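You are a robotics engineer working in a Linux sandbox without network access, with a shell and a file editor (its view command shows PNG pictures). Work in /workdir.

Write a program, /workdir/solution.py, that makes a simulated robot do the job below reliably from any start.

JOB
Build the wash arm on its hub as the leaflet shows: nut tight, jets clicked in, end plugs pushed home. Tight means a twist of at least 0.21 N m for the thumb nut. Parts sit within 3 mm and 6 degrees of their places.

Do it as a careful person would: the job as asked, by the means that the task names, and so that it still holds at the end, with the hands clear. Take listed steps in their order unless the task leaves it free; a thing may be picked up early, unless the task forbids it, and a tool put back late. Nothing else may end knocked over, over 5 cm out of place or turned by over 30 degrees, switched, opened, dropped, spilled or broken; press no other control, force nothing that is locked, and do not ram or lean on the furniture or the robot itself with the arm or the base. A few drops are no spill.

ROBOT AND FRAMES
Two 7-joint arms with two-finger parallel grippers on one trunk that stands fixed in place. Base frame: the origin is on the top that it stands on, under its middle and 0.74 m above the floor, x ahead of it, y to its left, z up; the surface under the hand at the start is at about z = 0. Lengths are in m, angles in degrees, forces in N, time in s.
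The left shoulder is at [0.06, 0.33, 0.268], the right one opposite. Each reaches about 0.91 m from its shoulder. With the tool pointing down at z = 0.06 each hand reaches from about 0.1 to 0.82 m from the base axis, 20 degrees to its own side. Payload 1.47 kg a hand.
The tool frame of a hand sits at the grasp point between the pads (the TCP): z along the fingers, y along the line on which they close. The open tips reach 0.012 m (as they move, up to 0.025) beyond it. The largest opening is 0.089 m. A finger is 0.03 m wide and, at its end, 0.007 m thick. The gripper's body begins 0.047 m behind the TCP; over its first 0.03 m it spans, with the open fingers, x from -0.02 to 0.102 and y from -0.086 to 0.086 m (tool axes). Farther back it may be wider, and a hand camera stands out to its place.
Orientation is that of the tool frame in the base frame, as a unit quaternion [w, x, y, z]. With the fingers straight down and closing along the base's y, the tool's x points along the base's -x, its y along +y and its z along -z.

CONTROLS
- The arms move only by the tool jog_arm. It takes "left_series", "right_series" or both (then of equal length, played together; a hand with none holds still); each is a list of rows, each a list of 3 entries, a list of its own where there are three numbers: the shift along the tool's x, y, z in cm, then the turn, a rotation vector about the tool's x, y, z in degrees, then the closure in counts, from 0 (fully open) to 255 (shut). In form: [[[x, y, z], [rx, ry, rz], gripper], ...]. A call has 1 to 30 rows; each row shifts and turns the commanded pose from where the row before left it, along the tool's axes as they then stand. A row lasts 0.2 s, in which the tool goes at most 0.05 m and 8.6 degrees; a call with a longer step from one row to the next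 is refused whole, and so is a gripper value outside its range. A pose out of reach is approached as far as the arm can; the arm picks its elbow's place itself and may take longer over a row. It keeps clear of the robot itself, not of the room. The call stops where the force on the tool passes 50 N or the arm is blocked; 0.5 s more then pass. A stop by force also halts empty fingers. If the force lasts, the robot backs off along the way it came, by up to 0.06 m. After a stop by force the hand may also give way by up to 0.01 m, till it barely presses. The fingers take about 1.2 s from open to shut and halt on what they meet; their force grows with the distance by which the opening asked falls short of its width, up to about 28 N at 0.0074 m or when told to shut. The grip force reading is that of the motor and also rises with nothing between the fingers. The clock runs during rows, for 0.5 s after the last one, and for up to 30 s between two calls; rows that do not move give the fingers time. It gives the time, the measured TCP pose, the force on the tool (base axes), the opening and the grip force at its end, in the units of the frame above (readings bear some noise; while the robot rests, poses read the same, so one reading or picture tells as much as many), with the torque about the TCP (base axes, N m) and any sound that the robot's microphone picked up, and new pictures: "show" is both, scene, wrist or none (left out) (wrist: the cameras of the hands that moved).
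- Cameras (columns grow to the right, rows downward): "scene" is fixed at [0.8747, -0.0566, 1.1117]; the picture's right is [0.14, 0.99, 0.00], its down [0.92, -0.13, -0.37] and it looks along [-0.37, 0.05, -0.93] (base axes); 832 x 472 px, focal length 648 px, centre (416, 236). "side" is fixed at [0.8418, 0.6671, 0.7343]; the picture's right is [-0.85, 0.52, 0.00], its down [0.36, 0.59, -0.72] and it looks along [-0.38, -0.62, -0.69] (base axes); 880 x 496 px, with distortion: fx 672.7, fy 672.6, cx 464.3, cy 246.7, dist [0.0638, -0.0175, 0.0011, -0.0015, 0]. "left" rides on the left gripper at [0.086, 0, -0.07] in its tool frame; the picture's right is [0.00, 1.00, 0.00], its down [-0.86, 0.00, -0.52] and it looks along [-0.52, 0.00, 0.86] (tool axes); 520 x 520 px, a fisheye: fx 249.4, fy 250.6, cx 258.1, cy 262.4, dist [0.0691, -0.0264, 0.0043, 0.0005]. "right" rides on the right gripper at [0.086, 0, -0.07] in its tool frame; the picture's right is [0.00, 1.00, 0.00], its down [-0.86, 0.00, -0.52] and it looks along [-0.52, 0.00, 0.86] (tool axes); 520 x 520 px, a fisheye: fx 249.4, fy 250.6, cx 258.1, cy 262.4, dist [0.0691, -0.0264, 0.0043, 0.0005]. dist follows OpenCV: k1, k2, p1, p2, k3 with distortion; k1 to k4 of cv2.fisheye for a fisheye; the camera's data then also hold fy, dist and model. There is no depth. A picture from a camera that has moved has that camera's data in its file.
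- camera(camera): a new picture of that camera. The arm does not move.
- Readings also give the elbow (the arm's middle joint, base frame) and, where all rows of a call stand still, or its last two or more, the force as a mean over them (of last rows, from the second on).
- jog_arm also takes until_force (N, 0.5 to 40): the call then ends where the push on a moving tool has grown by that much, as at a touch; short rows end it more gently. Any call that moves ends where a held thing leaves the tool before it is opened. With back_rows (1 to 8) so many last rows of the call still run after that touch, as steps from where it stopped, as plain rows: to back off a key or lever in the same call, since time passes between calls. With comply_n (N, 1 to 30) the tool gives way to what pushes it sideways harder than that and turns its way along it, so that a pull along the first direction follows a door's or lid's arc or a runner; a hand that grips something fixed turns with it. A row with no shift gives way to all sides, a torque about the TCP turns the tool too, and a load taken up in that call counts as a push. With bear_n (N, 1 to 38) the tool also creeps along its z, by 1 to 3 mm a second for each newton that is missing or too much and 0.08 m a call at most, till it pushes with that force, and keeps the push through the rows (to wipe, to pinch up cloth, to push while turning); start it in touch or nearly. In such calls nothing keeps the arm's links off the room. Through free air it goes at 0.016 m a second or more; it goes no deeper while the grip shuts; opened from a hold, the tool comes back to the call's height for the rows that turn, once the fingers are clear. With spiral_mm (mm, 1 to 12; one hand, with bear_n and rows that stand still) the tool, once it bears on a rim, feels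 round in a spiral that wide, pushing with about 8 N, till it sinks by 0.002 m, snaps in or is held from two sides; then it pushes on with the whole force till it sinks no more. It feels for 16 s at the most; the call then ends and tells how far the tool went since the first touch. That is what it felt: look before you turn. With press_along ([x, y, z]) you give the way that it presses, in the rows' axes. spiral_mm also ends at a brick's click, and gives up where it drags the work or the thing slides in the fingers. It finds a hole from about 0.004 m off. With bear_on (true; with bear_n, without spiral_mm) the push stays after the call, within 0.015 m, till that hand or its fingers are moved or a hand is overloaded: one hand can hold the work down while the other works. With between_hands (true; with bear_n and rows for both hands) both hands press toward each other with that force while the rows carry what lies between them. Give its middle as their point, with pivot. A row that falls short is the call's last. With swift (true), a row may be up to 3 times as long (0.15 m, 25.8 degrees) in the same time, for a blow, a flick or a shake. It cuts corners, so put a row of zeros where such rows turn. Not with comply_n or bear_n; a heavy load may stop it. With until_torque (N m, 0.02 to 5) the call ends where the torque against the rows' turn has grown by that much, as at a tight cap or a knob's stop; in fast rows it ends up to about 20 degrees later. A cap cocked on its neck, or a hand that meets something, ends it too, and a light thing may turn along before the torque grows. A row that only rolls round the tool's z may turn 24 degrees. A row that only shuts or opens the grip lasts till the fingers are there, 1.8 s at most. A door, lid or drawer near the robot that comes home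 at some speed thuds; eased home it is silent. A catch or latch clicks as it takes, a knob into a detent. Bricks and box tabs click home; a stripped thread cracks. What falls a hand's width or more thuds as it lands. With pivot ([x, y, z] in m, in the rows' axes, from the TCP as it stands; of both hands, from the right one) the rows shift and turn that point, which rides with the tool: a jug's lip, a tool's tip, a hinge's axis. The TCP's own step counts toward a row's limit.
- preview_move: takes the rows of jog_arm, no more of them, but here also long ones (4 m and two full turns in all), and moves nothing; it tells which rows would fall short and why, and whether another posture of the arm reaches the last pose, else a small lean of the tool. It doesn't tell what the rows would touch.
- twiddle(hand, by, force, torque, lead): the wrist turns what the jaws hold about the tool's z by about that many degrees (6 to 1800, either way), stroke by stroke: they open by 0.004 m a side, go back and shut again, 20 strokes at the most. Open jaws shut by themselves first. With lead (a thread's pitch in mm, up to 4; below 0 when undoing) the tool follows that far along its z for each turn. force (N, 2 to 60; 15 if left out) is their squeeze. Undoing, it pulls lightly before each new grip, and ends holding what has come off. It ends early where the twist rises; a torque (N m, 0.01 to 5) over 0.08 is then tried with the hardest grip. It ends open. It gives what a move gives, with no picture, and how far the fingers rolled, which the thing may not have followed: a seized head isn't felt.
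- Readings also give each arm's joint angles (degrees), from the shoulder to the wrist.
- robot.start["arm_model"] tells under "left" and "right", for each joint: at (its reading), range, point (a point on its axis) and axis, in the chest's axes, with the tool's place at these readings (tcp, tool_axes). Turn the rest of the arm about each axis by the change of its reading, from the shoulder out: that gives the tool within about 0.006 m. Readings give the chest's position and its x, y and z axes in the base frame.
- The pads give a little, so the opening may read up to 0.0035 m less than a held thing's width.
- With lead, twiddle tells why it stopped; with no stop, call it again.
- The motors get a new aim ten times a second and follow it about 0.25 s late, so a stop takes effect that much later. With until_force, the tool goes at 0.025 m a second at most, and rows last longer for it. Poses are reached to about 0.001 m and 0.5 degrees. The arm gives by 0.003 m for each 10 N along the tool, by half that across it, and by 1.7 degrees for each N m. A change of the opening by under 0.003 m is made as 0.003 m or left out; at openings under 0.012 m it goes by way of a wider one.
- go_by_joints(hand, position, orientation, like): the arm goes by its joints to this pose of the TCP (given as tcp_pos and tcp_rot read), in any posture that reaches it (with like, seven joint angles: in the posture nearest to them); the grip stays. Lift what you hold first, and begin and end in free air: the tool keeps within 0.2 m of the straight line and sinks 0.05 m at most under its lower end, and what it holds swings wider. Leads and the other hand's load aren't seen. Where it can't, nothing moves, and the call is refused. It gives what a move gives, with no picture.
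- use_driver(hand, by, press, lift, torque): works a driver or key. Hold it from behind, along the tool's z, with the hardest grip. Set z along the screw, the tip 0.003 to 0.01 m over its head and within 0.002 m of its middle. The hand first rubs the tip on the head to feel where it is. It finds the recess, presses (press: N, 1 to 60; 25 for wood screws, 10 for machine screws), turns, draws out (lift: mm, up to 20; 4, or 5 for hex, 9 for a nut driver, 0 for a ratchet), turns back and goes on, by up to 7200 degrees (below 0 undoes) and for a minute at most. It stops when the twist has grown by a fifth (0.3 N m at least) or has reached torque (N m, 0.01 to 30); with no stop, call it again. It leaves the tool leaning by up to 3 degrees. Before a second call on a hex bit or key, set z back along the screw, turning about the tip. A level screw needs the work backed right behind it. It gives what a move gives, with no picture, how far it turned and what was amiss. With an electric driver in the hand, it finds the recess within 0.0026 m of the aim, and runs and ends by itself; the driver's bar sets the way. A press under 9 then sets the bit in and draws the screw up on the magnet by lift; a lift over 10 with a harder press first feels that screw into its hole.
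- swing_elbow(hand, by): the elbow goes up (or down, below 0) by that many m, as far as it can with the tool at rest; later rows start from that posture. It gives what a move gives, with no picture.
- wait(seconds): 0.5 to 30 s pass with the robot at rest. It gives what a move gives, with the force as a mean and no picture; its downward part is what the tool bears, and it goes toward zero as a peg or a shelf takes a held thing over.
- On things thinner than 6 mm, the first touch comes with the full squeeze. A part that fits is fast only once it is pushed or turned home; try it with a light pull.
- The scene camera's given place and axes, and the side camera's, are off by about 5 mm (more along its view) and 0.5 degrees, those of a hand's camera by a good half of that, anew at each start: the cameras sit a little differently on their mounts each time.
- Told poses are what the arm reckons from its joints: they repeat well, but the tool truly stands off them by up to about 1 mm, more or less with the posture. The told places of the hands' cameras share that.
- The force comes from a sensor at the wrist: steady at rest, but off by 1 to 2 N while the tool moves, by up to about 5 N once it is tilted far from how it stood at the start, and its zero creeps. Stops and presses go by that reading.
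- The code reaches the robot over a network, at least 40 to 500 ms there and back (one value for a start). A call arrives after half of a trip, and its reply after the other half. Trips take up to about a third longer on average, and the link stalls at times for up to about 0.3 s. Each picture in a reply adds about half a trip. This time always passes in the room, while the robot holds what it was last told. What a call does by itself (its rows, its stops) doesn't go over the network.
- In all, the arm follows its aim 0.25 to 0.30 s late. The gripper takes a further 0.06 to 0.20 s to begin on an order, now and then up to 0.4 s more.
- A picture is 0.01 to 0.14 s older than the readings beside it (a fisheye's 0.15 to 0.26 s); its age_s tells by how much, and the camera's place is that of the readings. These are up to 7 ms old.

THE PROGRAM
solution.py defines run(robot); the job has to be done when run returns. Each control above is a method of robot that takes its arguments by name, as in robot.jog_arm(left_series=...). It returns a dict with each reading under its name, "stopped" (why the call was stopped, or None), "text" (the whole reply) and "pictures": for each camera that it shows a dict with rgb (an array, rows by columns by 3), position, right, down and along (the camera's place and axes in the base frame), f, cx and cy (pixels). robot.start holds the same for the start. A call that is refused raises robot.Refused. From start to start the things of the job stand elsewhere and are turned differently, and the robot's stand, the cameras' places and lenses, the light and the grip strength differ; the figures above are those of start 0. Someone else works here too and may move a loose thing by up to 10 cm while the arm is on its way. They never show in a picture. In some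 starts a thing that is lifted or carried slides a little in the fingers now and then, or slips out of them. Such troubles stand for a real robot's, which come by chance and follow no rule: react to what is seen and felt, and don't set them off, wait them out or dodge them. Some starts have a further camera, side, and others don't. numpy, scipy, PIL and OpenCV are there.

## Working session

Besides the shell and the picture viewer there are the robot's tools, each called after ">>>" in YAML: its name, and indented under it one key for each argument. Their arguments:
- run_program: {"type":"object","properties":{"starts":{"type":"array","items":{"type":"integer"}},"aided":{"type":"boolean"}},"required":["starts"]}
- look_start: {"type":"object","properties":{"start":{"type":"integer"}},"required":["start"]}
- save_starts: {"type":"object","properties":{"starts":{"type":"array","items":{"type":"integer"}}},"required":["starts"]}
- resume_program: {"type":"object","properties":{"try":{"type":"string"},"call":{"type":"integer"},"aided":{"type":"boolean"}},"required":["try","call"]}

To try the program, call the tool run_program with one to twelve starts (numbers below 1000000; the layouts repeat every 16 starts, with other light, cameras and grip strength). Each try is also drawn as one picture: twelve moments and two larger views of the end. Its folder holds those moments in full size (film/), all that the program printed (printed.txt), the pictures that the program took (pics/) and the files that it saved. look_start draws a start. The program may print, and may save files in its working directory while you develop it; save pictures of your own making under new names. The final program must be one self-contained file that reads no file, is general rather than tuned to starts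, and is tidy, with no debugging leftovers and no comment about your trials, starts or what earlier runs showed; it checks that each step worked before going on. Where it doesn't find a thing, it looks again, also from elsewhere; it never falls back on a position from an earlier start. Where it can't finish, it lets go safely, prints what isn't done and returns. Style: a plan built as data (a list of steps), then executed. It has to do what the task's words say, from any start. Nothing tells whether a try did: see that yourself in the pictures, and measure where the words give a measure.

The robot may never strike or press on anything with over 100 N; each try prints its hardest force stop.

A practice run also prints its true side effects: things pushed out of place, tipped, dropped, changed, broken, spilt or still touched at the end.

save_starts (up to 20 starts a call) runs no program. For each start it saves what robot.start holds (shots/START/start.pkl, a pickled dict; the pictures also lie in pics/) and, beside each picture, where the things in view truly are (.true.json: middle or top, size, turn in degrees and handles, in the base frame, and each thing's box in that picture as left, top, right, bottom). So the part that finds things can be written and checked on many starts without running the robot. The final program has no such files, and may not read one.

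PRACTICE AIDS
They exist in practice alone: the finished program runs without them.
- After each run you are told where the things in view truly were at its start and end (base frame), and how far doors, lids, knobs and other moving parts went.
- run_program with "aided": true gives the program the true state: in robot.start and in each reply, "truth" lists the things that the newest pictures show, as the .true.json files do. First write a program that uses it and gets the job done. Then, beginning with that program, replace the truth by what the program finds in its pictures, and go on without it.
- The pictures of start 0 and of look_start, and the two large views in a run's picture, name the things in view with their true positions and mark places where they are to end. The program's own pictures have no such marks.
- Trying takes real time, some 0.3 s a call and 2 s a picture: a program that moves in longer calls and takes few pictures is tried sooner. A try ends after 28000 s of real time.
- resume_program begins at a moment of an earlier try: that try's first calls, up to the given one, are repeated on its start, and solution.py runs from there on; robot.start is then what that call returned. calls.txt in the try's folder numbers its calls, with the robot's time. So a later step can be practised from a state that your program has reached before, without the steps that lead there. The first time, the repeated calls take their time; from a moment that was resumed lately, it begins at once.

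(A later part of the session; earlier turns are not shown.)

```bash
cd /workdir && cat src/90_plan.py src/85_skills.py
```

```text
# ---------------------------------------------------------------- the plan

@dataclass(eq=False)
class Step:
    """One step of the job; it is done while its seats are filled and, if it says so, home."""
    name: str
    action: callable
    seats: tuple = ()
    home: bool = False

    def holds_on(self, bench):
        return all(seat in bench.short and not (self.home and bench.short[seat]) for seat in self.seats)


PLAN = [
    Step("check the hand cameras", get_ready),
    Step("find the hub and the parts", survey),
    *(Step(f"fit the {seat.name}", fit_part, (seat,)) for seat in (RING, ARM, SPACER, NUT)),
    Step("tighten the thumb nut", tighten, (NUT,), home=True),
    *(Step(f"fit the {seat.name}", fit_part, (seat,)) for seat in JET_SEATS),
    *(Step(f"click in the {seat.name}", click_in, (seat,), home=True) for seat in JET_SEATS),
    *(Step(f"fit the {seat.name}", fit_part, (seat,)) for seat in PLUG_SEATS),
    Step("push both end plugs home", push_plugs_home, tuple(PLUG_SEATS), home=True),
    Step("look the wash arm over", inspect),
    Step("draw the hands clear", park),
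]
TRIES_PER_STEP = 8


def attempt(name, action, *arguments):
    """Carries an action out, and gives the setback that it met, if any."""
    try:
        action(*arguments)
    except Setback as setback:
        print(f"Could not {name}: {setback}.")
        return setback
    return None


def carry_out(bench, step, look_first):
    if look_first and bench.hub:
        survey(bench)
    step.action(bench, *step.seats)
    for hand in bench.hands:
        leave(hand)


def run(robot):
    bench, finished, setbacks = Bench(robot), set(), Counter()
    lost = False
    while left := [step for step in PLAN if step not in finished or not step.holds_on(bench)]:
        step = left[0]
        if setbacks[step] == TRIES_PER_STEP:
            attempt("draw the hands clear", park, bench)
            print("Not done:", "; ".join(step.name for step in left[:-1]))
            return
        setback = attempt(step.name, carry_out, bench, step, lost)
        if setback:
            finished.discard(step)
            setbacks[step] += 1
            all(attempt("let go", let_go, bench) for _ in range(3))
        else:
            finished.add(step)
        lost = isinstance(setback, Lost) or setback and setbacks[step] % 3 == 0
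    print("The wash arm is built.")
# ---------------------------------------------------------------- handling the parts

NUT_TORQUE, NUT_LEAD = 0.3, 1.25


def close_on(hand, name):
    """Goes to the end of the hand's route and shuts the fingers on what is there."""
    if hand.feel(hand.route.tool, 4) > 3 * MM:
        raise Setback(f"the fingers met something on their way to the {name}")
    hand.open_to(0)
    if hand.opening < 5 * MM:
        raise Setback(f"the fingers missed the {name}")


def take(bench, part, plan):
    """Picks a loose part up by the route that plan gives, and gives the hand."""
    hand = approach(bench, plan, lambda hand, views: sight_part(bench, part, views))
    hand.taking_route = hand.route
    close_on(hand, part.kind)
    held = inverse(hand.pose) @ tidied(part)
    bench.things.remove(part)
    hand.load = part.at(moved(held, -held[1, 3] * Y))
    leave(hand)
    return hand


def release(hand):
    """Lets go, draws back, and gives the views from there and from the route's lookout."""
    lookout = hand.route.lookout
    hand.open_to(max(hand.route.opening, hand.opening + 4 * MM))
    close = hand.look(drawn_back(hand))
    leave(hand)
    return [close, hand.look(lookout)]


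def lay_down(bench, route):
    hand = start_on(bench, route)
    hand.settle(route.hover)
    hand.feel(moved(route.tool, -3 * MM * Z), 3)
    part = carried(hand.pose, hand.load)[0]
    bench.last_seen[part.kind] = part.place
    bench.things.append(part)
    sight_part(bench, part, release(hand))


def pass_over(bench, giver):
    """Passes a nut that is held by its collar to the other hand, which takes its head; gives that hand."""
    taker = bench.other(giver)
    for hand in (giver, taker):
        start_on(bench, plan_meeting(bench, hand, hand.load))
        hand.move(hand.route.hover)
        hand.settle(hand.route.tool)
    taker.feel(giver.pose @ shift(giver.load.place[0], 0, 2 * tip_reach(NUT_WIDTH) + 3.5 * MM) @ turn(X, 180), 4)
    taker.open_to(0)
    if abs(taker.opening - NUT_WIDTH) > 4 * MM:
        raise Setback("the other hand missed the nut")
    taker.load = carried(inverse(taker.pose) @ giver.pose, giver.load)[0]
    giver.open_to(giver.route.opening)
    for hand in (giver, taker):
        leave(hand)
    return taker


def regrip(bench, part):
    """Lays an awkward part on a free spot: more handily if it can be held squarely, else as it comes."""
    def plan_pinch():
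        return plan_transfer(bench, part, rough_grips(bench, part),
                             lambda hand, load: plan_setting_aside(bench, hand, load, part.place))

    if plan_regrip(bench, part):
        hand = take(bench, part, lambda: plan_regrip(bench, part))
        lay_down(bench, plan_laying(bench, hand, hand.load, part.place))
    else:
        hand = take(bench, part, plan_pinch)
        lay_down(bench, plan_setting_aside(bench, hand, hand.load, part.place))


def swing(bench, degrees):
    hand = approach(bench, lambda: plan_swing(bench, degrees), lambda hand, views: sight_hub(bench, views))
    close_on(hand, "boss")
    hand.move(turned(hand.aim, Z, degrees))
    bench.hub = bench.swung(degrees).hub
    hand.open_to(hand.route.opening)
    leave(hand)


def swing_until(bench, feasible):
    """Turns the wash arm on its hub by the least angle that makes something feasible; False if none does."""
    if ARM not in bench.short:
        return False
    works = lru_cache(None)(lambda degrees: bool(feasible(bench.swung(degrees))))
    for margin, degrees in product((10, 0), sorted(range(-180, 181, 10), key=abs)[1:]):
        if all(works((degrees + error) % 360) for error in (0, -margin, margin)) and swings_freely(bench, degrees):
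            strokes = 1 if plan_swing(bench, 1.1 * degrees) else 2
            for _ in range(strokes):
                swing(bench, degrees / strokes)
            return True
    return False


def covers(bench, part):
    return overhang(bench.seated(ARM), [part]) > 0.25


def fetch(bench, seat):
    """Takes a part for the seat so that it can be seated, and gives the hand."""
    seen_closely = []
    for margin in (5, 5, 5, 2, 2, 0, 0):
        parts = sorted(bench.known(seat.kind) or seek(bench, seat.kind), key=lambda part: -tilt(tidied(part)))
        handy = [part for part in parts if lies_handily(bench, part)]
        for part in handy:
            if can_fetch(bench, part, seat, margin):
                hand = take(bench, part, lambda: plan_fetch(bench, part, seat))
                if abs(hand.opening - hand.taking_route.width) > 4 * MM:
                    raise Setback(f"the {part.kind} sits askew in the fingers")
                hand.load.pose = pointed(hand.load.pose, unit(hand.load.pose[:3, 2] * (1, 0, 1)))
                return hand
        if parts[0] not in seen_closely:
            seen_closely.append(parts[0])
            sight_part(bench, parts[0], views_of(bench, parts[0].place, 0.07))
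        elif seat is NUT and tilt(parts[0].pose) > 135 and plan_by_collar(bench, parts[0]):
            hand = pass_over(bench, take(bench, parts[0], lambda: plan_by_collar(bench, parts[0])))
            if plan_seating(bench, hand, hand.load, seat):
                return hand
            lay_down(bench, plan_laying(bench, hand, hand.load, origin(hand.pose)))
        elif handy:
            if not swing_until(bench, lambda swung: plan_fetch(swung, handy[0], seat)):
                regrip(bench, handy[0])
        elif not (covers(bench, parts[0]) and swing_until(bench, lambda swung: not covers(swung, parts[0]))):
            regrip(bench, parts[0])
    raise Setback(f"the {seat.kind} cannot be taken the right way")


def next_try(offsets, misses):
    """Of the offsets from where the mouth was seen, the index of the likeliest one after these misses."""
    chances = np.exp(-length(offsets) / (1.0 * MM))
    for miss in misses:
        chances *= 1 - 0.98 * np.exp(-(length(offsets - miss) / (0.9 * MM)) ** 2)
    return chances.argmax()


def entry_to(bench, hand, seat):
    """The tool pose at which the held part meets the mouth of its seat."""
    held = hand.pose @ hand.load.pose
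    goal = min(seat_poses(bench, seat), key=lambda pose: apart(pose, held)[1])
    return goal @ shift(z=seat.mouth - seat.loose) @ inverse(hand.load.pose)


def lower_in(bench, hand, seat):
    """Lowers the held part into its seat as far as it goes lightly.

    Where it meets the rim, it is lifted and tried close by. At a shallow seat the first try is
    on the rim on purpose, so that sinking in can be told from the play of the parts.
    """
    def probe(reach, force):
        hand.feel(moved(entry, -(rim + reach) * Z), force)
        return seen[2] - hand.pose[2, 3] - rim

    sink, play = seat.mouth - seat.loose, 0.5 * MM + 0.02 * abs(seat.pose[0, 3])
    misses, seen, touch = [], np.zeros(3), None
    for _ in range(18):
        entry = entry_to(bench, hand, seat)
        misses, seen = misses * int(length(level(origin(entry) - seen)) < 1.5 * MM), origin(entry)
        offsets = (hand.snapped(seen + grid(4 * MM, 0.5 * MM)) - seen) * (1, 1, 0)
        on_purpose, rim = (seat.rim, 0.0) if touch is None else (False, seen[2] - touch)
        misses.append(bench.hub.pose[:3, :3] @ seat.rim if on_purpose else offsets[next_try(offsets, misses)])
        entry = moved(entry, misses[-1])
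        hand.move(moved(entry, max(3 * MM, hand.aim[2, 3] - seen[2]) * Z))
        depth = probe(12 * MM, 3) if on_purpose else probe(5 * MM, 8)
        if depth > 2 * MM and not on_purpose:
            depth = probe(sink + 6 * MM, 10)
        if depth > sink + 4 * MM:
            raise Lost(f"the {seat.name} meets nothing at its place")
        if depth > max(sink / 2, sink - 6 * MM) and not on_purpose:
            bench.short[seat] = seat.loose
            return
        touch, surprise = hand.pose[2, 3] if seat.rim else None, rim + depth - play
        sight_seat(bench, seat, hand.look(moved(entry, (5 * MM - min(surprise, 0)) * Z)))
        if MM < abs(surprise) < 10 * MM:
            hand.load.pose = moved(hand.load.pose, surprise * hand.load.pose[:3, 2])
        sight_load(hand, felt=True)
    raise Setback(f"the {seat.name} does not go in")


def feed_in(bench, hand, seat):
    """Feels the held plug into the tube and pushes it on until it holds."""
    for aside, up in ((0, 0), (0, 0), (3, 1), (-3, -1)):
        entry, outward = entry_to(bench, hand, seat), bench.seated(seat).pose[:3, 2]
        hand.move(moved(entry, (5 * outward + aside * np.cross(Z, outward) + up * Z) * MM))
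        hand.call("jog_arm", may_stop=True, bear_n=16, spiral_mm=4, press_along=(-outward @ hand.aim[:3, :3]).tolist(),
                  **hand.series([hand.aim] * 3))
        depth = (origin(entry) - origin(hand.pose)) @ outward
        if depth > 5 * MM:
            bench.short[seat] = max(seat.loose, seat.mouth - depth)
            return
        sight_seat(bench, seat, hand.look(moved(entry, 0.012 * outward)))
        sight_load(hand)
    raise Setback(f"the {seat.name} does not go in")


def seat_part(bench, hand, seat):
    """Brings the held part to its seat and leaves it there; gives the views on drawing back.

    For a plug the other hand holds the wash arm still meanwhile.
    """
    def plan():
        return plan_seating(bench, hand, hand.load, seat, 2 * MM)

    def refresh(hand, views):
        sight_hub(bench, views)
        sight_seat(bench, seat, views[-1])
        sight_load(hand)
        bench.last_seen[seat.kind] = origin(hand.pose)

    helper = None
    if seat in PLUG_SEATS:
        start_on(bench, plan())
        helper = approach(bench, lambda: plan_steadying(bench, seat, hand.route), lambda hand, views: sight_hub(bench, views))
        close_on(helper, "wash arm")
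    approach(bench, plan, refresh)
    (feed_in if helper else lower_in)(bench, hand, seat)
    if seat is ARM:
        place_hub(bench, carried(hand.pose, hand.load)[0])
    views = release(hand)
    if helper:
        helper.open_to(helper.route.opening)
        leave(helper)
    sight_hub(bench, views)
    return views


def fit_part(bench, seat):
    """Fetches a part, sets it in its seat and makes sure that it sits there."""
    confirm(bench, seat, [] if seat in bench.short else seat_part(bench, fetch(bench, seat), seat))


def tighten(bench, seat):
    """Runs the nut down and twists it tight; if it binds before it is down, it is run back for a new start."""
    def refresh(hand, views):
        sight_hub(bench, views)
        sight_seat(bench, seat, views[-1])

    def comes_tight(degrees):
        reply = hand.call("twiddle", may_stop=True, hand=hand.side, by=degrees, force=25, torque=NUT_TORQUE,
                          lead=float(np.copysign(NUT_LEAD, degrees)))
        run_down = np.copysign(reply["fingers rolled"], degrees) / 360 * NUT_LEAD * MM
        bench.short[seat] = np.clip(bench.short[seat] - run_down, 0.1 * MM, seat.loose)
        return "torque asked" in (reply["stopped"] or "")

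    hand = approach(bench, lambda: plan_from_above(bench, bench.seated(seat).place - 3 * MM * Z, NUT_WIDTH, seat), refresh)
    if hand.feel(hand.route.tool, 4) > 3 * MM:
        raise Setback("the fingers met something on their way to the nut")
    tight = any(comes_tight(1080) for _ in range(4))
    if tight and bench.short[seat] > 2.5 * MM:
        comes_tight(-round((seat.loose - bench.short[seat]) / (NUT_LEAD * MM) * 360) - 180)
        raise Setback("the nut binds before it is down")
    confirm(bench, seat, release(hand))
    if not tight:
        raise Setback("the nut does not come tight")
    bench.short[seat] = 0.0


def click_in(bench, seat):
    """Presses a jet down with the shut fingers, leaning toward the hub so that the hub does not tip."""
    hand = approach(bench, lambda: plan_from_above(bench, bench.seated(seat).place + 13 * MM * Z, 0),
                    lambda hand, views: sight_hub(bench, views))
    unloaded = hand.steady_force()
    if not 2 * MM < hand.feel(moved(hand.route.tool, -12 * MM * Z), 4) < 18 * MM:
        leave(hand)
        confirm(bench, seat, [])
        raise Setback(f"the fingers did not meet the {seat.name}")
    if not press([hand], [unit(1.8 * level(bench.hub.place - bench.seated(seat).place) - Z)], [unloaded], 0.018)[0]:
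        raise Setback(f"the {seat.name} gave way without a click")
    bench.short[seat] = 0.0


def touch_end(bench, seat, plan):
    """Sets a hand's shut fingers against an end of the wash arm; gives the hand and its reading in free air."""
    hand = approach(bench, plan, lambda hand, views: sight_hub(bench, views))
    unloaded = hand.steady_force()
    hand.feel(moved(hand.route.tool, -7 * MM * bench.seated(seat).pose[:3, 2]), 2.5)
    return hand, unloaded


def push_plugs_home(bench, *seats):
    """Squeezes the wash arm lengthwise between both hands, one on each plug."""
    if not plan_both_pushes(bench):
        swing_until(bench, plan_both_pushes)
    first, first_unloaded = touch_end(bench, seats[0], lambda: plan_both_pushes(bench))
    second, second_unloaded = touch_end(bench, seats[1], lambda: plan_end_push(bench, bench.other(first), seats[1]))
    inward = [-bench.seated(seat).pose[:3, 2] for seat in seats]
    if not press([first, second], inward, [first_unloaded, second_unloaded], sum(map(bench.short.get, seats)) + 0.025)[0]:
        inspect(bench)
        raise Setback("the push met no firm stop")
    bench.short.update(dict.fromkeys(seats, 0.0))


def inspect(bench):
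    """Looks along the finished wash arm for every part that can be seen on it."""
    for hand in bench.hands:
        leave(hand)
    for side in (0, 1):
        views = views_of(bench, bench.seated(JET_SEATS[2 + side]).place, 0.15)
        sight_hub(bench, views)
        for seat in [NUT] + (JET_SEATS + PLUG_SEATS)[side::2]:
            confirm(bench, seat, views)


def let_go(bench):
    """Frees both hands from whatever they are at, and lays down what they hold."""
    for hand in bench.hands:
        if hand.route:
            bench.failed_routes.append(hand.route)
            if not hand.load:
                hand.open_to(hand.route.opening)
    for hand in bench.hands:
        leave(hand)
    for hand in bench.hands:
        if hand.load:
            aside = hand.load.kind != "arm" and plan_setting_aside(bench, hand, hand.load, origin(hand.pose))
            lay_down(bench, aside or hand.taking_route)
```

```bash
cd /workdir && cat src/60_hand.py src/70_bench.py src/80_looking.py
```

```text
# ---------------------------------------------------------------- moving a hand

STIFFNESS = 2200.0
FIRMEST_PUSH = 41.0


class Setback(Exception):
    """Something did not go as planned; looking again and trying anew may mend it."""


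class Lost(Setback):
    """One of the large things is not where it was believed to be."""


class Refusal(Setback):
    """A move could not be made."""


class Hand:
    """One arm with its gripper and camera. Both hands share the newest readings.

    aim: the commanded pose; load: the part held, in the tool frame; route: the route that it is on.
    """

    def __init__(self, robot, readings, side):
        self.robot, self.readings, self.side = robot, readings, side
        self.linkage = Linkage(robot.start, side)
        self.mount = NOMINAL_MOUNT
        self.closure = 0
        self.picture = self.load = self.route = self.taking_route = None
        self.aim = self.pose

    @property
    def pose(self):
        quaternion = np.roll(self.readings[self.side + "_tcp_rot"], -1)
        return frame(Rotation.from_quat(quaternion).as_matrix(), self.readings[self.side + "_tcp_pos"])

    @property
    def posture(self):
        return np.radians(self.readings[self.side + "_joint angles"])

    @property
    def force(self):
        return np.array(self.readings[self.side + "_force"])

    @property
    def opening(self):
        return self.readings[self.side + "_grip_width"]

    def call(self, control, end=None, may_stop=False, **arguments):
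        try:
            reply = getattr(self.robot, control)(**arguments)
        except self.robot.Refused as refusal:
            raise Refusal(str(refusal)) from refusal
        self.readings.update(reply)
        self.aim = self.pose if reply["stopped"] or end is None else end
        if self.load and self.opening < 5 * MM:
            kind, self.load = self.load.kind, None
            raise Setback(f"the {kind} slipped out of the fingers")
        if reply["stopped"] and not may_stop:
            raise Setback(reply["stopped"])
        return reply

    def series(self, poses):
        """The argument of jog_arm that leads this hand through the poses."""
        steps = [inverse(start) @ end for start, end in zip([self.aim] + poses, poses)]
        turns = [Rotation.from_matrix(step[:3, :3]).as_rotvec(degrees=True) for step in steps]
        return {self.side + "_series": [[(100 * origin(step)).tolist(), rotation.tolist(), self.closure]
                                        for step, rotation in zip(steps, turns)]}

    def jog(self, poses, **options):
        if len(poses) > 30:
            self.jog(poses[:-30])
        return self.call("jog_arm", poses[-1], **self.series(poses[-30:]), **options)

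    def move(self, target, step=0.025, **options):
        return self.jog(between(self.aim, target, step, 8), **options)

    def trim(self):
        """In free air, brings the record of the commanded pose to within the arm's play of the true one."""
        play = np.repeat([0.55 * MM, 0.005], 3)
        self.aim = nudged(self.pose, np.clip(twist_between(self.pose, self.aim), -play, play))

    def settle(self, target):
        """Moves to a pose in free air, and corrects what the move left over."""
        for _ in range(3):
            self.move(target)
            self.trim()
            if all(apart(self.pose, target) < (1.3 * MM, 0.8)):
                return
        if any(apart(self.pose, target) > (3 * MM, 2)):
            raise Setback("the arm fell short of its pose")

    def snapped(self, places):
        """The nearest places that the tool can take: it moves by whole millimetres."""
        return origin(self.pose) + np.round((places - origin(self.pose)) / MM) * MM

    def feel(self, target, force):
        """Moves gently toward the target until a push of that force, and gives how far it stays short."""
        self.move(target, max(4 * MM, apart(self.aim, target)[0] / 28), until_force=force, may_stop=True)
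        return apart(self.pose, target)[0]

    def steady_force(self):
        self.jog([self.aim] * 2)
        return self.force

    def open_to(self, opening):
        self.load = None
        closure = int(np.clip(round(255 * (1 - opening / FULL_OPENING)), 0, 255))
        if closure != self.closure:
            self.closure = closure
            self.jog([self.aim])

    def go_by_joints(self, posture, halvings=3):
        """Goes to a posture; a move that is refused is tried again in halves."""
        pose = self.linkage.forward(posture[None])[0][0]
        try:
            self.call("go_by_joints", pose, hand=self.side, position=origin(pose).tolist(), like=np.degrees(posture).tolist(),
                      orientation=np.roll(Rotation.from_matrix(pose[:3, :3]).as_quat(), 1).tolist())
        except Refusal:
            if not halvings:
                raise
            for waypoint in ((self.posture + posture) / 2, posture):
                self.go_by_joints(waypoint, halvings - 1)

    def look(self, target):
        """Moves to the target and gives the view from there, without the gripper and its load."""
        self.picture = self.jog(between(self.aim, target, 0.025, 8) + [target] * 2, show="wrist")["pictures"][self.side]
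        self.trim()
        view = View(self.picture)
        axes = Rotation.from_matrix(view.pose[:3, :3] @ NOMINAL_MOUNT[:3, :3].T).as_matrix()
        tool = frame(axes, origin(self.pose))
        view.pose = tool @ self.mount
        view.mask(hull for thing in gripper(tool, self.opening)[:1] + carried(tool, self.load) for hull in thing.hulls())
        return view


def carried(tool, load):
    return [load.at(tool @ load.pose)] if load else []


def step_together(hands, targets):
    """Moves one hand or both by one short step."""
    series = {name: rows for hand, target in zip(hands, targets) for name, rows in hand.series([target]).items()}
    reply = hands[0].call("jog_arm", may_stop=True, **series)
    for hand, target in zip(hands, targets):
        hand.aim = hand.pose if reply["stopped"] else target
    return reply


def press(hands, directions, unloaded, stroke):
    """Raises the hands' pushes evenly until a snap or the firmest push, and eases off again.

    The hands give way sideways. unloaded holds their force readings in free air, and stroke is the
    most that they may travel between them. Gives whether what they push came home, and their travel.
    """
    directions, starts = np.array(directions), np.array([origin(hand.pose) for hand in hands])
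    snapped, firm, travel = False, 0, 0.0
    for _ in range(60):
        forces = np.array([hand.force for hand in hands]) - unloaded
        pushes = -np.sum(forces * directions, axis=1)
        firm += pushes.mean() > FIRMEST_PUSH - 2
        if snapped or firm == 2 or travel > stroke:
            break
        errors = min(pushes.min() + 6, FIRMEST_PUSH) * directions + forces
        steps = unit(errors) * np.minimum(length(errors) / STIFFNESS, 3.5 * MM)[:, None]
        snapped = "snap" in step_together(hands, [moved(hand.aim, step) for hand, step in zip(hands, steps)])["text"]
        before, travel = travel, np.sum(([origin(hand.pose) for hand in hands] - starts) * directions)
        firm *= travel - before < 0.7 * MM
    step_together(hands, [hand.pose for hand in hands])
    return snapped or firm == 2, travel


# ---------------------------------------------------------------- what is where

@dataclass(eq=False)
class Seat:
    """A part's place in the hub's frame, whose x axis runs along the wash arm.

    The part goes in against the z axis of the pose. Counted back from there, it is clear of
    everything at `free`, meets the close fit at `mouth`, and rests at `loose` until forced home.
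    A shallow seat has a `rim`: a shift aside by which the part is sure to miss the mouth.
    """
    name: str
    kind: str
    pose: np.ndarray
    free: float
    mouth: float
    loose: float = 0.0
    rim: tuple = None


RING = Seat("bearing ring", "ring", shift(z=0.0345), 0.063, 0.042)
ARM = Seat("wash arm", "arm", shift(z=0.055), 0.054, 0.033)
SPACER = Seat("brass spacer", "spacer", shift(z=0.076), 0.021, 0.021)
NUT = Seat("thumb nut", "nut", shift(z=0.0885), 0.013, 0.013, 0.0075, (0, 0.004, 0))
SIDES = {"first": 1, "second": -1}
JET_SEATS = [Seat(f"{hole} jet on the {side} side", kind, shift(sign * radius, 0, 0.069), 0.008, 0.008, 0.001, (sign * 0.007, 0, 0))
             for hole, kind, radius in (("inner", "blue jet", 0.048), ("middle", "blue jet", 0.089), ("outer", "red jet", 0.130))
             for side, sign in SIDES.items()]
PLUG_SEATS = [Seat(f"{side} end plug", "plug", shift(sign * 0.164, 0, 0.055) @ turn(Y, sign * 90), 0.027, 0.027, 0.002)
              for side, sign in SIDES.items()]
SEATS = [RING, ARM, SPACER, NUT] + JET_SEATS + PLUG_SEATS

PARKED = np.radians([25, -20, 0, 75, -90, 88, 0])
TABLE = Thing("table", np.eye(4))


class Bench:
    """What the robot knows: the hub, the things that lie about, and how far from home each fitted part is."""

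    def __init__(self, robot):
        readings = dict(robot.start)
        self.robot = robot
        self.hands = [Hand(robot, readings, side) for side in ("left", "right")]
        self.hub = None
        self.things = []
        self.short = {}
        self.last_seen = {}
        self.failed_routes = []
        self.surveys = 0

    def other(self, hand):
        return self.hands[hand is self.hands[0]]

    def known(self, *kinds):
        return [thing for thing in self.things if thing.kind in kinds]

    def missing(self):
        """How many parts of each kind are neither fitted nor known to lie somewhere."""
        wanted = Counter(seat.kind for seat in SEATS if seat not in self.short)
        return wanted - Counter(thing.kind for thing in self.things)

    def seated(self, seat):
        return Thing(seat.kind, self.hub.pose @ seat.pose @ shift(z=self.short.get(seat, seat.loose)))

    def assembly(self, without=None):
        return [self.hub] + [self.seated(seat) for seat in self.short if seat is not without] if self.hub else []

    def work(self):
        """The hub with all that is fitted but the plugs, as one thing: the rotor, once the wash arm is on."""
        parts = [part.at(inverse(self.hub.pose) @ part.pose) for part in self.assembly() if part.kind != "plug"]
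        return Thing("rotor" if ARM in self.short else "hub", self.hub.pose, shape=Group(parts))

    def supports(self):
        return self.known(*TOPS) + [self.hub]

    def surroundings(self, without=None):
        return [Thing(thing.kind, thing.pose, shape=KEEP_OUT.get(thing.kind)) for thing in self.things if thing is not without]

    def obstacles(self, without=None):
        """All that a hand must keep off, without the given part or seat."""
        return [TABLE] + self.surroundings(without) + self.assembly(without)

    def robot_parts(self, other, posture, link="link"):
        """The feet of both arms, and the other hand's arm in the given posture."""
        feet = [level(arm.linkage.shoulder) + height * Z for arm in self.hands for height in (0.05, 0.12, 0.19, 0.26)]
        links = [Thing("link", flat(centre)) for centre in feet]
        links += [Thing(link, flat(centre)) for centre in other.linkage.balls(posture[None])[0]]
        return links + gripper(other.linkage.forward(posture[None])[0][0], other.opening)

    def swung(self, degrees):
        """The bench as it would be with the wash arm turned on its hub."""
        bench = copy(self)
        bench.hub = self.hub.at(self.hub.pose @ turn(Z, degrees))
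        return bench


# ---------------------------------------------------------------- getting about

def drawn_back(hand):
    """Where a hand gets to when it is drawn straight back to the start of its route."""
    back = unit(hand.route.back)
    return moved(hand.aim, max(0, (origin(hand.route.hover) - origin(hand.aim)) @ back) * back)


def leave(hand):
    """Draws a hand back along its route and lifts it to travelling height."""
    clear = drawn_back(hand) if hand.route else hand.aim
    hand.route = None
    rise = rise_needed(clear, hand.opening, hand.load)
    poses = between(hand.aim, clear, 0.012, 8) * int(apart(hand.aim, clear)[0] > MM)
    poses += between(clear, moved(clear, rise * Z), 0.025, 8) * int(rise > 3 * MM)
    if poses:
        hand.jog(poses)


def go(bench, hand, posture):
    leave(hand)
    if np.abs(posture - hand.posture).max() > 0.1:
        for waypoint in plan_joint_path(bench, hand, posture):
            hand.go_by_joints(waypoint)


def make_way(bench, hand):
    """Parks a hand; if it is hemmed in, the other one goes first."""
    try:
        go(bench, hand, PARKED)
    except Refusal:
        go(bench, bench.other(hand), PARKED)
        go(bench, hand, PARKED)


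def park(bench):
    for hand in bench.hands:
        make_way(bench, hand)


def start_on(bench, route):
    """Brings a hand to the lookout of a route; the other hand makes way unless it is at work."""
    if not route:
        raise Setback("no hand can get there")
    hand, other = route.hand, bench.other(route.hand)
    if not other.route:
        make_way(bench, other)
    leave(hand)
    if not hand.load:
        hand.open_to(route.opening)
    bench.failed_routes.append(route)
    go(bench, hand, route.posture)
    hand.route = bench.failed_routes.pop()
    return hand


def approach(bench, plan, refresh):
    """Brings a hand to the hover pose of a planned route, looking and planning anew on the way."""
    route = plan()
    for _ in range(4):
        hand, views = start_on(bench, route), []
        for stage in ("lookout", "hover"):
            views.append(hand.look(getattr(route, stage)))
            refresh(hand, views)
            route = plan()
            if not hand.route.resembles(route):
                break
            hand.route = route
        else:
            if not hand.load:
                hand.open_to(route.opening)
            hand.settle(route.hover)
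            return hand
        leave(hand)
    raise Setback("things do not stay where they were seen")


# ---------------------------------------------------------------- keeping track of things

# The height of each large thing's origin, and the middles of the strips of the table where it may stand.
LARGE_THINGS = {"leaflet": (0.136, (0.2,)), "tray": (0, (0.25,)), "board": (0, (0.35, 0.6)), "rest": (0, (0.35, 0.6)),
                "hub": (0, (0.35, 0.6)), "arm": (0.025, (0.35, 0.6))}
GOOD_FIT, LEAST_FIT = 0.5, 0.3
FAINTNESS = 0.22  # What a ground of its own colour may take from the score of a part.


def look_round(hand):
    """Views from high over the table, with the camera on three sides; they also calibrate its mount."""
    yaw = -22 * np.sign(hand.linkage.shoulder[1])
    place = level(hand.linkage.shoulder) + 0.38 * toward(yaw) + 0.38 * Z
    hand.open_to(FULL_OPENING)
    views, pictures = [], []
    for roll in (-60, 0, 60):
        postures = hand.linkage.postures(downward(place, yaw + roll))
        hand.go_by_joints(postures[hand.linkage.strain(postures).argmin()])
        views.append(hand.look(hand.aim))
        pictures.append(hand.picture)
    mount = calibrate_mount(pictures)[0]
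    for view in views:
        view.pose = view.pose @ inverse(hand.mount) @ mount
    hand.mount = mount
    hand.go_by_joints(PARKED)
    return views


def get_ready(bench):
    for hand in sorted(bench.hands, key=lambda hand: hand.pose[1, 3] * hand.linkage.shoulder[1]):
        if hand.pose[2, 3] < 0.34:
            hand.move(moved(hand.aim, (0.34 - hand.pose[2, 3]) * Z))
        look_round(hand)


def search_table(kind, views):
    """The best match for a large thing anywhere on the table."""
    height, strips = LARGE_THINGS[kind]
    matches = []
    for y, x in product(sorted(np.arange(-0.875, 0.7, 0.25), key=abs), strips):
        matches.append(search(kind, np.array((x, y, height)), 0.13, views))
        if is_sure(matches[-1], 0.45):
            break
    return best(matches)


def fixed_view(bench, camera):
    return [View(bench.hands[0].call("camera", bench.hands[0].aim, camera=camera)["pictures"][camera])]


def find_large_things(bench):
    """Finds the large things with one camera after another, now and then beginning with another one."""
    sources = [partial(fixed_view, bench, "scene")] + [partial(look_round, hand) for hand in reversed(bench.hands)]
    sources += [partial(fixed_view, bench, "side")] * ("side" in bench.robot.start["pictures"])
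    first = bench.surveys % 3 == 2
    kinds = [kind for kind in LARGE_THINGS if kind not in ("hub", "arm") or ARM not in bench.short]
    found = {kind: Thing(kind, np.eye(4)) for kind in kinds}
    for take_views in sources[first:] + sources[:first]:
        views = take_views()
        for kind in kinds:
            if not is_sure(found[kind]):
                found[kind] = best([found[kind], search_table(kind, views)])
        if all(map(is_sure, found.values())):
            break
    unseen = [kind for kind in kinds if not is_sure(found[kind]) and kind in ("hub", "arm", "board")]
    if unseen:
        raise Lost("no camera shows the " + " or the ".join(unseen))
    if hub := found.pop("hub", None):
        bench.hub = hub.at(frame(bench.hub.pose if bench.hub else np.eye(4), hub.place))
    bench.things = list(found.values())


def find_rotor(bench):
    """Finds the hub with the wash arm on it, by a close look at each place where it may stand."""
    work, scene = bench.work(), fixed_view(bench, "scene")
    squares = [work.place + (x, y, 0) for x, y in product((-0.1, 0.1), repeat=2)]
    rotor = best(search("rotor", square, 0.11, scene, shape=work.shape) for square in squares)
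    foot = best(search("hub", square, 0.11, scene) for square in squares)
    found = replace(work, score=LEAST_FIT)
    for guess in (rotor, work, foot):
        if found.score < GOOD_FIT:
            place_hub(bench, guess)
            views = views_of(bench, guess.place, 0.2)
            place_hub(bench, fit_work(bench, views[:1]))
            found = best([found, fit_work(bench, views)])
    place_hub(bench, found)
    if found.score <= LEAST_FIT:
        raise Lost("no camera shows the hub")


def views_of(bench, place, height=0.11):
    """Two views of a place on the table from a hand over it; none if it is out of reach."""
    tools = [downward(level(place) - 0.03 * toward(yaw) + height * Z, yaw) for yaw in range(0, 360, 45)]
    ways = [free_way(bench.obstacles(), tool, 0.03 * Z, FULL_OPENING - 14 * MM) for tool in tools]
    route = cheapest(reach(bench, hand, ways) for hand in bench.hands)
    if not route:
        return []
    hand = start_on(bench, route)
    views = [hand.look(route.lookout), hand.look(route.hover)]
    leave(hand)
    return views


def hide_work(bench, views):
    for view in views:
        view.mask(hull for part in bench.assembly()[1:] for hull in part.hulls())


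def add_parts(bench, centre, half_size, views, margin=0.0):
    hide_work(bench, views)
    if views:
        bench.things += find_parts(bench.missing(), centre, half_size, views, bench.things + [bench.hub], margin)


def refit_board(bench, views):
    board = bench.known("board")[0]
    found = fit(board, views, LEVEL_SLACK, reaches=WIDE_REACHES)
    if found.score > GOOD_FIT:
        board.pose = found.pose


def survey(bench):
    """Finds anew all that lies on the table."""
    park(bench)
    find_large_things(bench)
    bench.surveys += 1
    if ARM in bench.short:
        find_rotor(bench)
    if bench.missing():
        board = bench.known("board")[0]
        views = [view for x in (-0.06, 0.06) for view in views_of(bench, apply(board.pose, x * X))]
        board.pose = search("board", board.place, 0.1, views).pose
        refit_board(bench, views)
        add_parts(bench, board.place, 0.24, views)


def seek(bench, kind):
    """Looks for a part farther and farther from where one was last seen, and for a fainter and fainter one."""
    if kind == "arm":
        raise Lost("the wash arm has to be found again")
    board = bench.known("board")[0]
    near = bench.last_seen.get(kind, board.place)
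    across = sorted((board.place[1], bench.hub.place[1]))
    places = [np.array((x, y, 0)) for x in (0.3, 0.45, 0.6) for y in np.arange(across[0] - 0.3, across[1] + 0.3, 0.18)]
    places = [near] + sorted(places, key=lambda place: length(place - near))
    for margin, place in [*product((0, -FAINTNESS / 2), places[:4]), *product((0, -FAINTNESS), places)]:
        add_parts(bench, place, 0.15, views_of(bench, place, 0.13), margin)
        if bench.known(kind):
            return bench.known(kind)
    raise Setback(f"no {kind} is to be seen")


def find_again(bench, part, views):
    """A small part as the views show it, also if it has been moved some way; else None.

    One view alone tells little of how a part is turned, so it is only asked whether the part is still there.
    """
    found = rated(part, charts_of(part, 5 * MM, views), SHIFT_SLACK, bench.supports())
    if len(views) > 1 or not is_sure(found):
        found = best([replace(found, score=found.score + 0.05 * is_sure(found)), search(part.kind, part.place, 0.012, views, bench.supports())])
    if not is_sure(found):
        known = [thing for thing in bench.things if thing is not part] + bench.assembly()
        found = best([found] + find_parts({part.kind: 1}, part.place, 0.13, views, known))
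    return found if is_sure(found, -FAINTNESS) else None


def find_arm_again(arm, views):
    guesses = [arm, search("arm", arm.place, 0.11, views)]
    found = best(fit(guess, views, [5 * MM, 5 * MM, MM] + [0.05] * 3, reaches=WIDE_REACHES) for guess in guesses)
    return found if found.score > LEAST_FIT else None


def sight_part(bench, part, views):
    """Updates where a loose part lies, and the board beside it."""
    bench.last_seen[part.kind] = part.place
    hide_work(bench, views)
    refit_board(bench, views)
    found = find_arm_again(part, views) if part.kind == "arm" else find_again(bench, part, views)
    if not found:
        bench.things.remove(part)
        raise Setback(f"the {part.kind} is not where it was")
    part.pose, part.score = found.pose, found.score


def fit_work(bench, views):
    """The hub with all that is on it, as the views show it; a single view also shows if it was moved far."""
    work = bench.work()
    places, poses = [work.place], [work.pose]
    if len(views) == 1:
        places += [search("hub", work.place + (x, y, 0), 0.06, views).place for x, y in product((-0.055, 0.055), repeat=2)]
        poses += [search("arm", bench.seated(ARM).place, 0.11, views).pose] if ARM in bench.short else []
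    near, *others = (fit(work.at(frame(pose, place)), views, LEVEL_SLACK, reaches=WIDE_REACHES) for pose, place in product(poses, places))
    near.score += 0.03
    return best([near] + [found for found in others if views[0].sees(found.place + grid(0.06, 0.03)).mean() > 0.3])


def sight_hub(bench, views):
    """Updates the hub's place and the turn of the wash arm on it."""
    found = fit_work(bench, views)
    if found.score < LEAST_FIT and len(views) > 1:
        found = fit_work(bench, views[-1:])
    if found.score < LEAST_FIT:
        raise Lost("the hub is not where it was")
    place_hub(bench, found)


def place_hub(bench, found):
    yaw = heading(bench.hub.pose[:3, 0])
    swing = wrap(heading(found.pose[:3, 0]) - yaw, 180) * (found.kind != "hub")
    bench.hub = bench.hub.at(flat(level(found.place), yaw + swing))


def sight_seat(bench, seat, view):
    """Sharpens the hub's place by the edges near the mouth of a seat."""
    mouth = apply(bench.hub.pose @ seat.pose, (seat.mouth + SHAPES[seat.kind].points[:, 2].min()) * Z)
    place_hub(bench, fit(bench.work(), [view], LEVEL_SLACK, focus=mouth))


def sight_load(hand, felt=False):
    """Updates how the held part sits in the fingers.

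    One camera cannot tell the distance of a small part, so that is taken to have moved either
    across its axis or, unless its end has just been felt, along it.
    """
    view, load = View(hand.picture, hand.mount), hand.load
    fingers = gripper(np.eye(4), hand.opening)[:1]
    if load.kind == "arm":
        guesses = [load.at(turned(turned(load.pose, Y, lean), Z, yaw)) for lean, yaw in product((0, -6, 6), (0, -4, 4))]
        hand.load = best(fit(guess, [view], [3 * MM, 0.3 * MM, 3 * MM, FIXED, 0.1, 0.1], fingers, WIDE_REACHES) for guess in guesses)
        return
    along = X if abs(load.pose[0, 2]) > 0.7 else Z
    fits = []
    for way, distances, doubt in ((X + Z - along, (0, -3, 3), 0.0), (along, () if felt else (-6, -3, 3, 6), 0.04)):
        for distance, lean in product(distances, (0, -10, 10)):
            guess = load.at(turned(moved(load.pose, distance * MM * way), Y, lean))
            fits.append(fit(guess, [view], [*(2 * MM * way + 0.1 * MM * Y + FIXED), FIXED, 0.02, FIXED], fingers))
            step = hand.pose[:3, :3] @ (fits[-1].place - load.place)
            fits[-1].score -= doubt + 30 * length(step) + 25 * min(step[2], 0) + 0.006 * apart(fits[-1].pose, load.pose)[1]
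    hand.load = best(fits)


def sits_in(bench, seat, views):
    """Whether the views show a part in its seat; of a plug they also tell how far it stands out."""
    part, home = bench.seated(seat), bench.hub.pose @ seat.pose
    guesses = [part.at(home @ shift(z=short)) for short in np.arange(0, seat.mouth, 3 * MM)] if seat in PLUG_SEATS else [part]
    fits = []
    for chart, guess in product(charts_of(part, 5 * MM + seat.mouth * (seat in PLUG_SEATS), views), guesses):
        found = rated(guess, [chart], [MM, MM, 0.3 * MM] + [0.01] * 3, bench.assembly(seat))
        fits += [found] * int(found.score > 0.7 * LEAST_SCORE[part.kind] and apart(found.pose, guess.pose)[0] < 3.5 * MM)
    if fits and seat in PLUG_SEATS:
        short = apply(inverse(home), best(fits).place)[2]
        bench.short[seat] = short if short > seat.loose else min(bench.short[seat], seat.loose)
    return bool(fits)


def confirm(bench, seat, views):
    """Makes sure that a part sits in its seat, with a second look if the first leaves a doubt."""
    if not sits_in(bench, seat, views):
        views = views_of(bench, bench.seated(seat).place, 0.13)
        sight_hub(bench, views)
        if not sits_in(bench, seat, views):
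            bench.last_seen[seat.kind] = bench.seated(seat).place
            del bench.short[seat]
            raise Setback(f"the {seat.name} does not sit in its place")
```

```bash
cd /workdir && cat dev/log.py dev/lg.sh dev/build.sh tmp/opt.py dev/t_plan.py dev/ed.py
```

```text
# ======== development logging (not part of the final program)
import time as _t, pickle as _p, traceback as _tb
np.set_printoptions(precision=1, suppress=True, linewidth=200)
_K={'wash arm hub':'hub','wash arm':'arm','bearing ring':'ring','brass spacer':'spacer','thumb nut':'nut','red jet':'red jet','blue jet':'blue jet','end plug':'plug','green drying board':'board','yellow drying board':'rest','white serving board':'tray','wash arm leaflet':'leaflet'}
class _G: truth=[]; clock=0; calls=0; looks=[]; bench=None; f=open('log.txt','w'); t0=_t.time(); states={}; stop_after=None; limit=1e9
class _Stop(Exception): pass
def L(*a): print(f'[{_G.calls} {_G.clock:.0f}s c{_t.process_time():.0f} r{_t.time()-_G.t0:.0f}]',*a,file=_G.f,flush=True)
def _err(th):
    T=[t for t in _G.truth if _K.get(t['name'])==th.kind]
    s=f'{th.kind} {th.place/MM} t{tilt(th.pose):.0f} h{heading(th.pose[:3,0 if th.kind not in SMALL_PARTS else 2]):.1f} s{th.score:.2f}'
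    if not T: return s
    t=min(T,key=lambda t:length(np.array(t['centre'])-th.place)); e=(th.place-t['centre'])/MM
    return s+f' ERR{e[:2] if th.kind in TOPS else e} (t{t["tilt"]} y{t["yaw"]})'
def _th(t): return t and (t.kind,t.pose.copy(),t.score)
def _state(b): return dict(hub=_th(b.hub),things=[_th(t) for t in b.things],short={s.name:v for s,v in b.short.items()},mounts=[h.mount for h in b.hands],closures=[h.closure for h in b.hands],last_seen=dict(b.last_seen))
def _wrap(name,before=None,after=None,owner=None):
    f=getattr(owner,name) if owner else globals()[name]
    def g(*a,**k):
        if before: before(*a,**k)
        r=f(*a,**k)
        if after: after(r,*a,**k)
        return r
    setattr(owner,name,g) if owner else globals().__setitem__(name,g)
class _Robot:
    def __init__(s,r): s._r=r; s.start=r.start; s.Refused=r.Refused
    def __getattr__(s,n):
        def f(**k):
            if _t.time()-_G.t0>_G.limit: raise _Stop()
            _G.calls+=1; r=getattr(s._r,n)(**k); _G.clock=r.get('clock',_G.clock)
            if r.get('truth') and r.get('pictures'): _G.truth=r['truth']
            x=' | '.join(l[:110] for l in r['text'].split('\n') if l.startswith(('heard','stopped','fingers')) )
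            if r['stopped'] or x: L('    *',n,str(r['stopped'])[:70],x if not x.startswith('stopped') else '')
            return r
        return f
def _looked(v,h,target):
    d={k:x for k,x in h.picture.items() if k!='rgb'}
    _G.looks.append(dict(call=_G.calls,side=h.side,pic=d,sum=int(np.asarray(h.picture['rgb']).sum()),pose=v.pose,tool=v.pose@inverse(h.mount),opening=h.opening,load=_th(h.load),truth=_G.truth,state=_state(_G.bench)))
_wrap('look',after=_looked,owner=Hand)
_G.full=open('full.txt','w')
def _called(r,h,control,end=None,may_stop=False,**k):
    x=' | '.join(l[:260] for l in r['text'].split('\n') if l and not l.startswith(('left_','right_','left joints','right joints','clock','chest','picture','truth','truly')))
    _G.text=x
    print(_G.calls,h.side[0],control,{a:(len(v) if 'series' in a else v) for a,v in k.items() if a not in('hand','position','like','orientation')},origin(h.pose)/MM,'E',(origin(h.pose)-origin(h.aim if end is None else end))/MM,f'{apart(h.pose,h.aim)[1]:.1f}','F',h.force,'q',np.degrees(h.posture).round().astype(int),x,file=_G.full,flush=True)
_wrap('call',after=_called,owner=Hand)
_wrap('__init__',after=lambda r,b,robot:setattr(_G,'bench',b),owner=Bench)
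_wrap('feel',after=lambda r,h,t,f:L(f'   feel {f} short {r/MM:.1f} F{h.force}'),owner=Hand)
_wrap('calibrate_mount',after=lambda r,p:L('  mount',(origin(r[0])-origin(NOMINAL_MOUNT))/MM,f'{r[1]:.2f}'))
_wrap('survey',after=lambda r,b:[L('  ',_err(t)) for t in [b.hub]+b.things])
_wrap('start_on',before=lambda b,r:r and L(f'  route {r.hand.side} {origin(r.tool)/MM} z{r.tool[:3,2]} cam{heading(r.tool[:3,0]):.0f} w{r.width/MM:.0f} o{r.opening/MM:.0f} cost{r.cost:.1f} q{np.degrees(r.posture).round().astype(int)}'))
_wrap('sight_part',after=lambda r,b,p,v:L('   part',_err(p)))
_wrap('place_hub',after=lambda r,b,f:L('   hub',_err(f)))
_wrap('sight_load',after=lambda r,h,**k:L(f'   load {h.load.place/MM} ax{100*h.load.pose[:3,2]}',_err(carried(h.pose,h.load)[0])))
_wrap('take',after=lambda h,*a:L(f'   took w{h.opening/MM:.1f} (plan {h.taking_route.width/MM:.1f}) load {h.load.place/MM} ax{100*h.load.pose[:3,2]}'))
_wrap('next_try',after=lambda i,o,m:L(f'   try {len(m)} {o[i]/MM}'))
_wrap('step_together',after=lambda r,hs,t:L('    push',*[f'{origin(h.pose)/MM} F{h.force}' for h in hs]))
_wrap('feed_in',after=lambda r,b,h,s:L(f'   inserted short {b.short[s]/MM:.1f}'))
_wrap('press',after=lambda r,*a:L('   pressed',r))
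def _sits(r,b,seat,v): L('   sits',seat.name,r,_err(b.seated(seat)),f'{_G.rated.score:.2f} short {b.short[seat]/MM:.1f}')
_wrap('rated',after=lambda r,*a:setattr(_G,'rated',r))
_wrap('sits_in',after=_sits)
for _n in('regrip','swing_until','seek','find_rotor','pass_over','lay_down','let_go'): _wrap(_n,before=(lambda n:lambda *a:L('  >',n))(_n))
def _step(b,step,*a):
    if _G.stop_after and _G.stop_after in step.name: raise _Stop()
    L('STEP',step.name); _G.states[_G.calls]=(step.name,_state(b))
_wrap('carry_out',before=_step)
_init=Setback.__init__
def _sb(s,m): _init(s,m); L('SETBACK',m,'<',' < '.join(f.name for f in _tb.extract_stack()[-2:-12:-1] if f.name!='g'))
Setback.__init__=_sb
_run=run
def run(robot):
    try: _run(_Robot(robot))
    except _Stop: pass
    except Exception: L(_tb.format_exc()); print(_tb.format_exc()[-200:])
    L('END'); print(f'calls {_G.calls} clock {_G.clock:.0f} cpu {_t.process_time():.0f} real {_t.time()-_G.t0:.0f}')
    _p.dump(dict(looks=_G.looks,states=_G.states),open('looks.pkl','wb'))
#!/bin/sh
# lg.sh RUN_startS [grep pattern]  -> compact log
sed -E 's/^\[([0-9]+) ([0-9]+)s c[0-9]+ r[0-9]+\]/\1/; s/ +/ /g; s/\[ /[/g; s/ \]/]/g; s/ < carry_out.*//; s/\* jog_arm stopped in row.*changed by as.*/*touch/' /workdir/runs/$1/log.txt | grep -E "${2:-.}" | cut -c1-170
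#!/bin/sh
cd /workdir; cat src/[0-9]*.py $@ > solution.py
_G.limit=6500
exec(open('/workdir/dev/data.py').read())
class R: pass
def world(s):
    f=f'/workdir/tmp/world{s}.pkl'
    r=R(); r.start=start(s); b=Bench(r)
    if not os.path.exists(f):
        T=truths(alltruth(s),['board','hub','rest','tray','leaflet','arm'])
        if not any(t.kind=='leaflet' for t in T): T+=truths([dict(name='wash arm leaflet',centre=[.097,-.661,.133],yaw=77,tilt=0)])
        bd=[t for t in T if t.kind=='board'][0]; V=[view(s,n) for n in('sv0','sv1')]
        T+=find_parts(Counter(x.kind for x in SEATS),bd.place,.26,V,T)
        pickle.dump([(t.kind,t.pose,t.score) for t in T],open(f,'wb'))
    T=[Thing(*t) for t in pickle.load(open(f,'rb'))]
    b.hub=[t.at(flat(t.place)) for t in T if t.kind=='hub'][0]; b.things=[t for t in T if t.kind!='hub']
    for h in b.hands: put(h,PARKED)
    return b
def put(h,q): h.readings[h.side+'_joint angles']=np.degrees(q)
def D(r): return '-' if not r else f'{r.hand.side[0]}{r.cost:.1f}'
def travel(b,r):
    o=b.other(r.hand); put(o,PARKED); r.hand.readings[r.hand.side+'_grip_width']=r.opening
    try: n=len(plan_joint_path(b,r.hand,r.posture))
    except Setback: n='X'
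    put(r.hand,r.posture); return f'{D(r)}/{n}'
def swing(b,feas):
    works=lru_cache(None)(lambda d: bool(feas(b.swung(d))))
    for m,d in product((10,0),sorted(range(-170,171,10),key=abs)[1:]):
        if all(works(d+e) for e in(0,-m,m)) and plan_swing(b,d):
            b.hub=b.swung(d).hub; print(f'SW{d}{"" if m else "!"}',end=' '); return True
if __name__=='__main__':
  for s in eval(sys.argv[1]):
    b=world(s); t0=time.time(); print(s,dict(b.missing()) or '',end=' ')
    for seat in SEATS:
        parts=sorted(b.known(seat.kind),key=lambda p:-tilt(tidied(p))); print('|',seat.kind[:3],end=' ')
        t1=time.time()
        for _ in range(5):
            if not parts: break
            handy=[p for p in parts if lies_handily(b,p)]
            r,p=next(((r,p) for p in handy for r in [can_fetch(b,p,seat,5 if _<2 else 0) and plan_fetch(b,p,seat)] if r),(None,None))
            if r:
                print(f't{tilt(tidied(p)):.0f}',travel(b,r),end=' '); b.things.remove(p); r.hand.load=p.at(inverse(r.tool)@tidied(p))
                r2=plan_seating(b,r.hand,r.hand.load,seat); print(travel(b,r2),end=' ',flush=True)
                if seat in PLUG_SEATS:
                    r3=plan_steadying(b,seat,r2); print('hold',D(r3),len(plan_joint_path(b,r3.hand,r3.posture)),f'x{r.hand.load.place[0]/MM:.0f} yaw{heading(b.hub.pose[:3,0]):.0f}',end=' ')
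                if seat is ARM: place_hub(b,carried(r2.tool,r.hand.load)[0]); print(f'yaw{heading(b.hub.pose[:3,0]):.0f}',end=' ')
                r.hand.load=None; break
            if handy and ARM in b.short and swing(b,lambda w:plan_fetch(w,handy[0],seat)): continue
            if seat is NUT and tilt(parts[0].pose)>135: b.things.remove(parts[0]); break
            p=parts[0]; r=plan_regrip(b,p); print(f'REGRIP(t{tilt(tidied(p)):.0f})',end='')
            if r: load=p.at(inverse(r.tool)@tidied(p)); r2=plan_laying(b,r.hand,load,p.place)
            else:
                print('rough',end=''); r=plan_transfer(b,p,rough_grips(b,p),lambda h,l:plan_setting_aside(b,h,l,p.place))
                if not r: print(' FAIL',end=' '); b.things.remove(p); break
                load=p.at(inverse(r.tool)@tidied(p)); r2=plan_setting_aside(b,r.hand,load,p.place); print(f' w{r.width/MM:.0f} x{load.pose[0,3]/MM:.0f}',end='')
            p.pose=r2.tool@load.pose; p.pose=flat(p.place) if p.kind in('ring','spacer') else pointed(p.pose,unit(level(p.pose[:3,2]))) if p.kind=='plug' and tilt(p.pose)<150 else p.pose; p.pose=moved(p.pose,settled(p,np.zeros((1,3)),[])[0]); print(' ',end='')
        b.short[seat]=0.
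        if time.time()-t1>25: print(f'<{time.time()-t1:.0f}s>',end=' ')
    if not plan_both_pushes(b): swing(b,plan_both_pushes)
    print('| push',D(plan_both_pushes(b)),f'{time.time()-t0:.0f}s',flush=True)
import glob
def sub(n,a,b,all=False):
    f=glob.glob(f'/workdir/src/{n}_*.py')[0] if isinstance(n,int) else n
    s=open(f).read(); assert a in s,(f,a); assert all or s.count(a)==1,('many',f,a); open(f,'w').write(s.replace(a,b))
def redef(n,name,text):
    """replace a top-level def/class"""
    import re
    f=glob.glob(f'/workdir/src/{n}_*.py')[0]; s=open(f).read()
    m=re.search(r'^(def|class) '+name+r'\b.*?\n\n\n',s,re.S|re.M); assert m,name
    open(f,'w').write(s[:m.start()]+(text.strip('\n')+'\n\n\n' if text.strip() else '')+s[m.end():])
```

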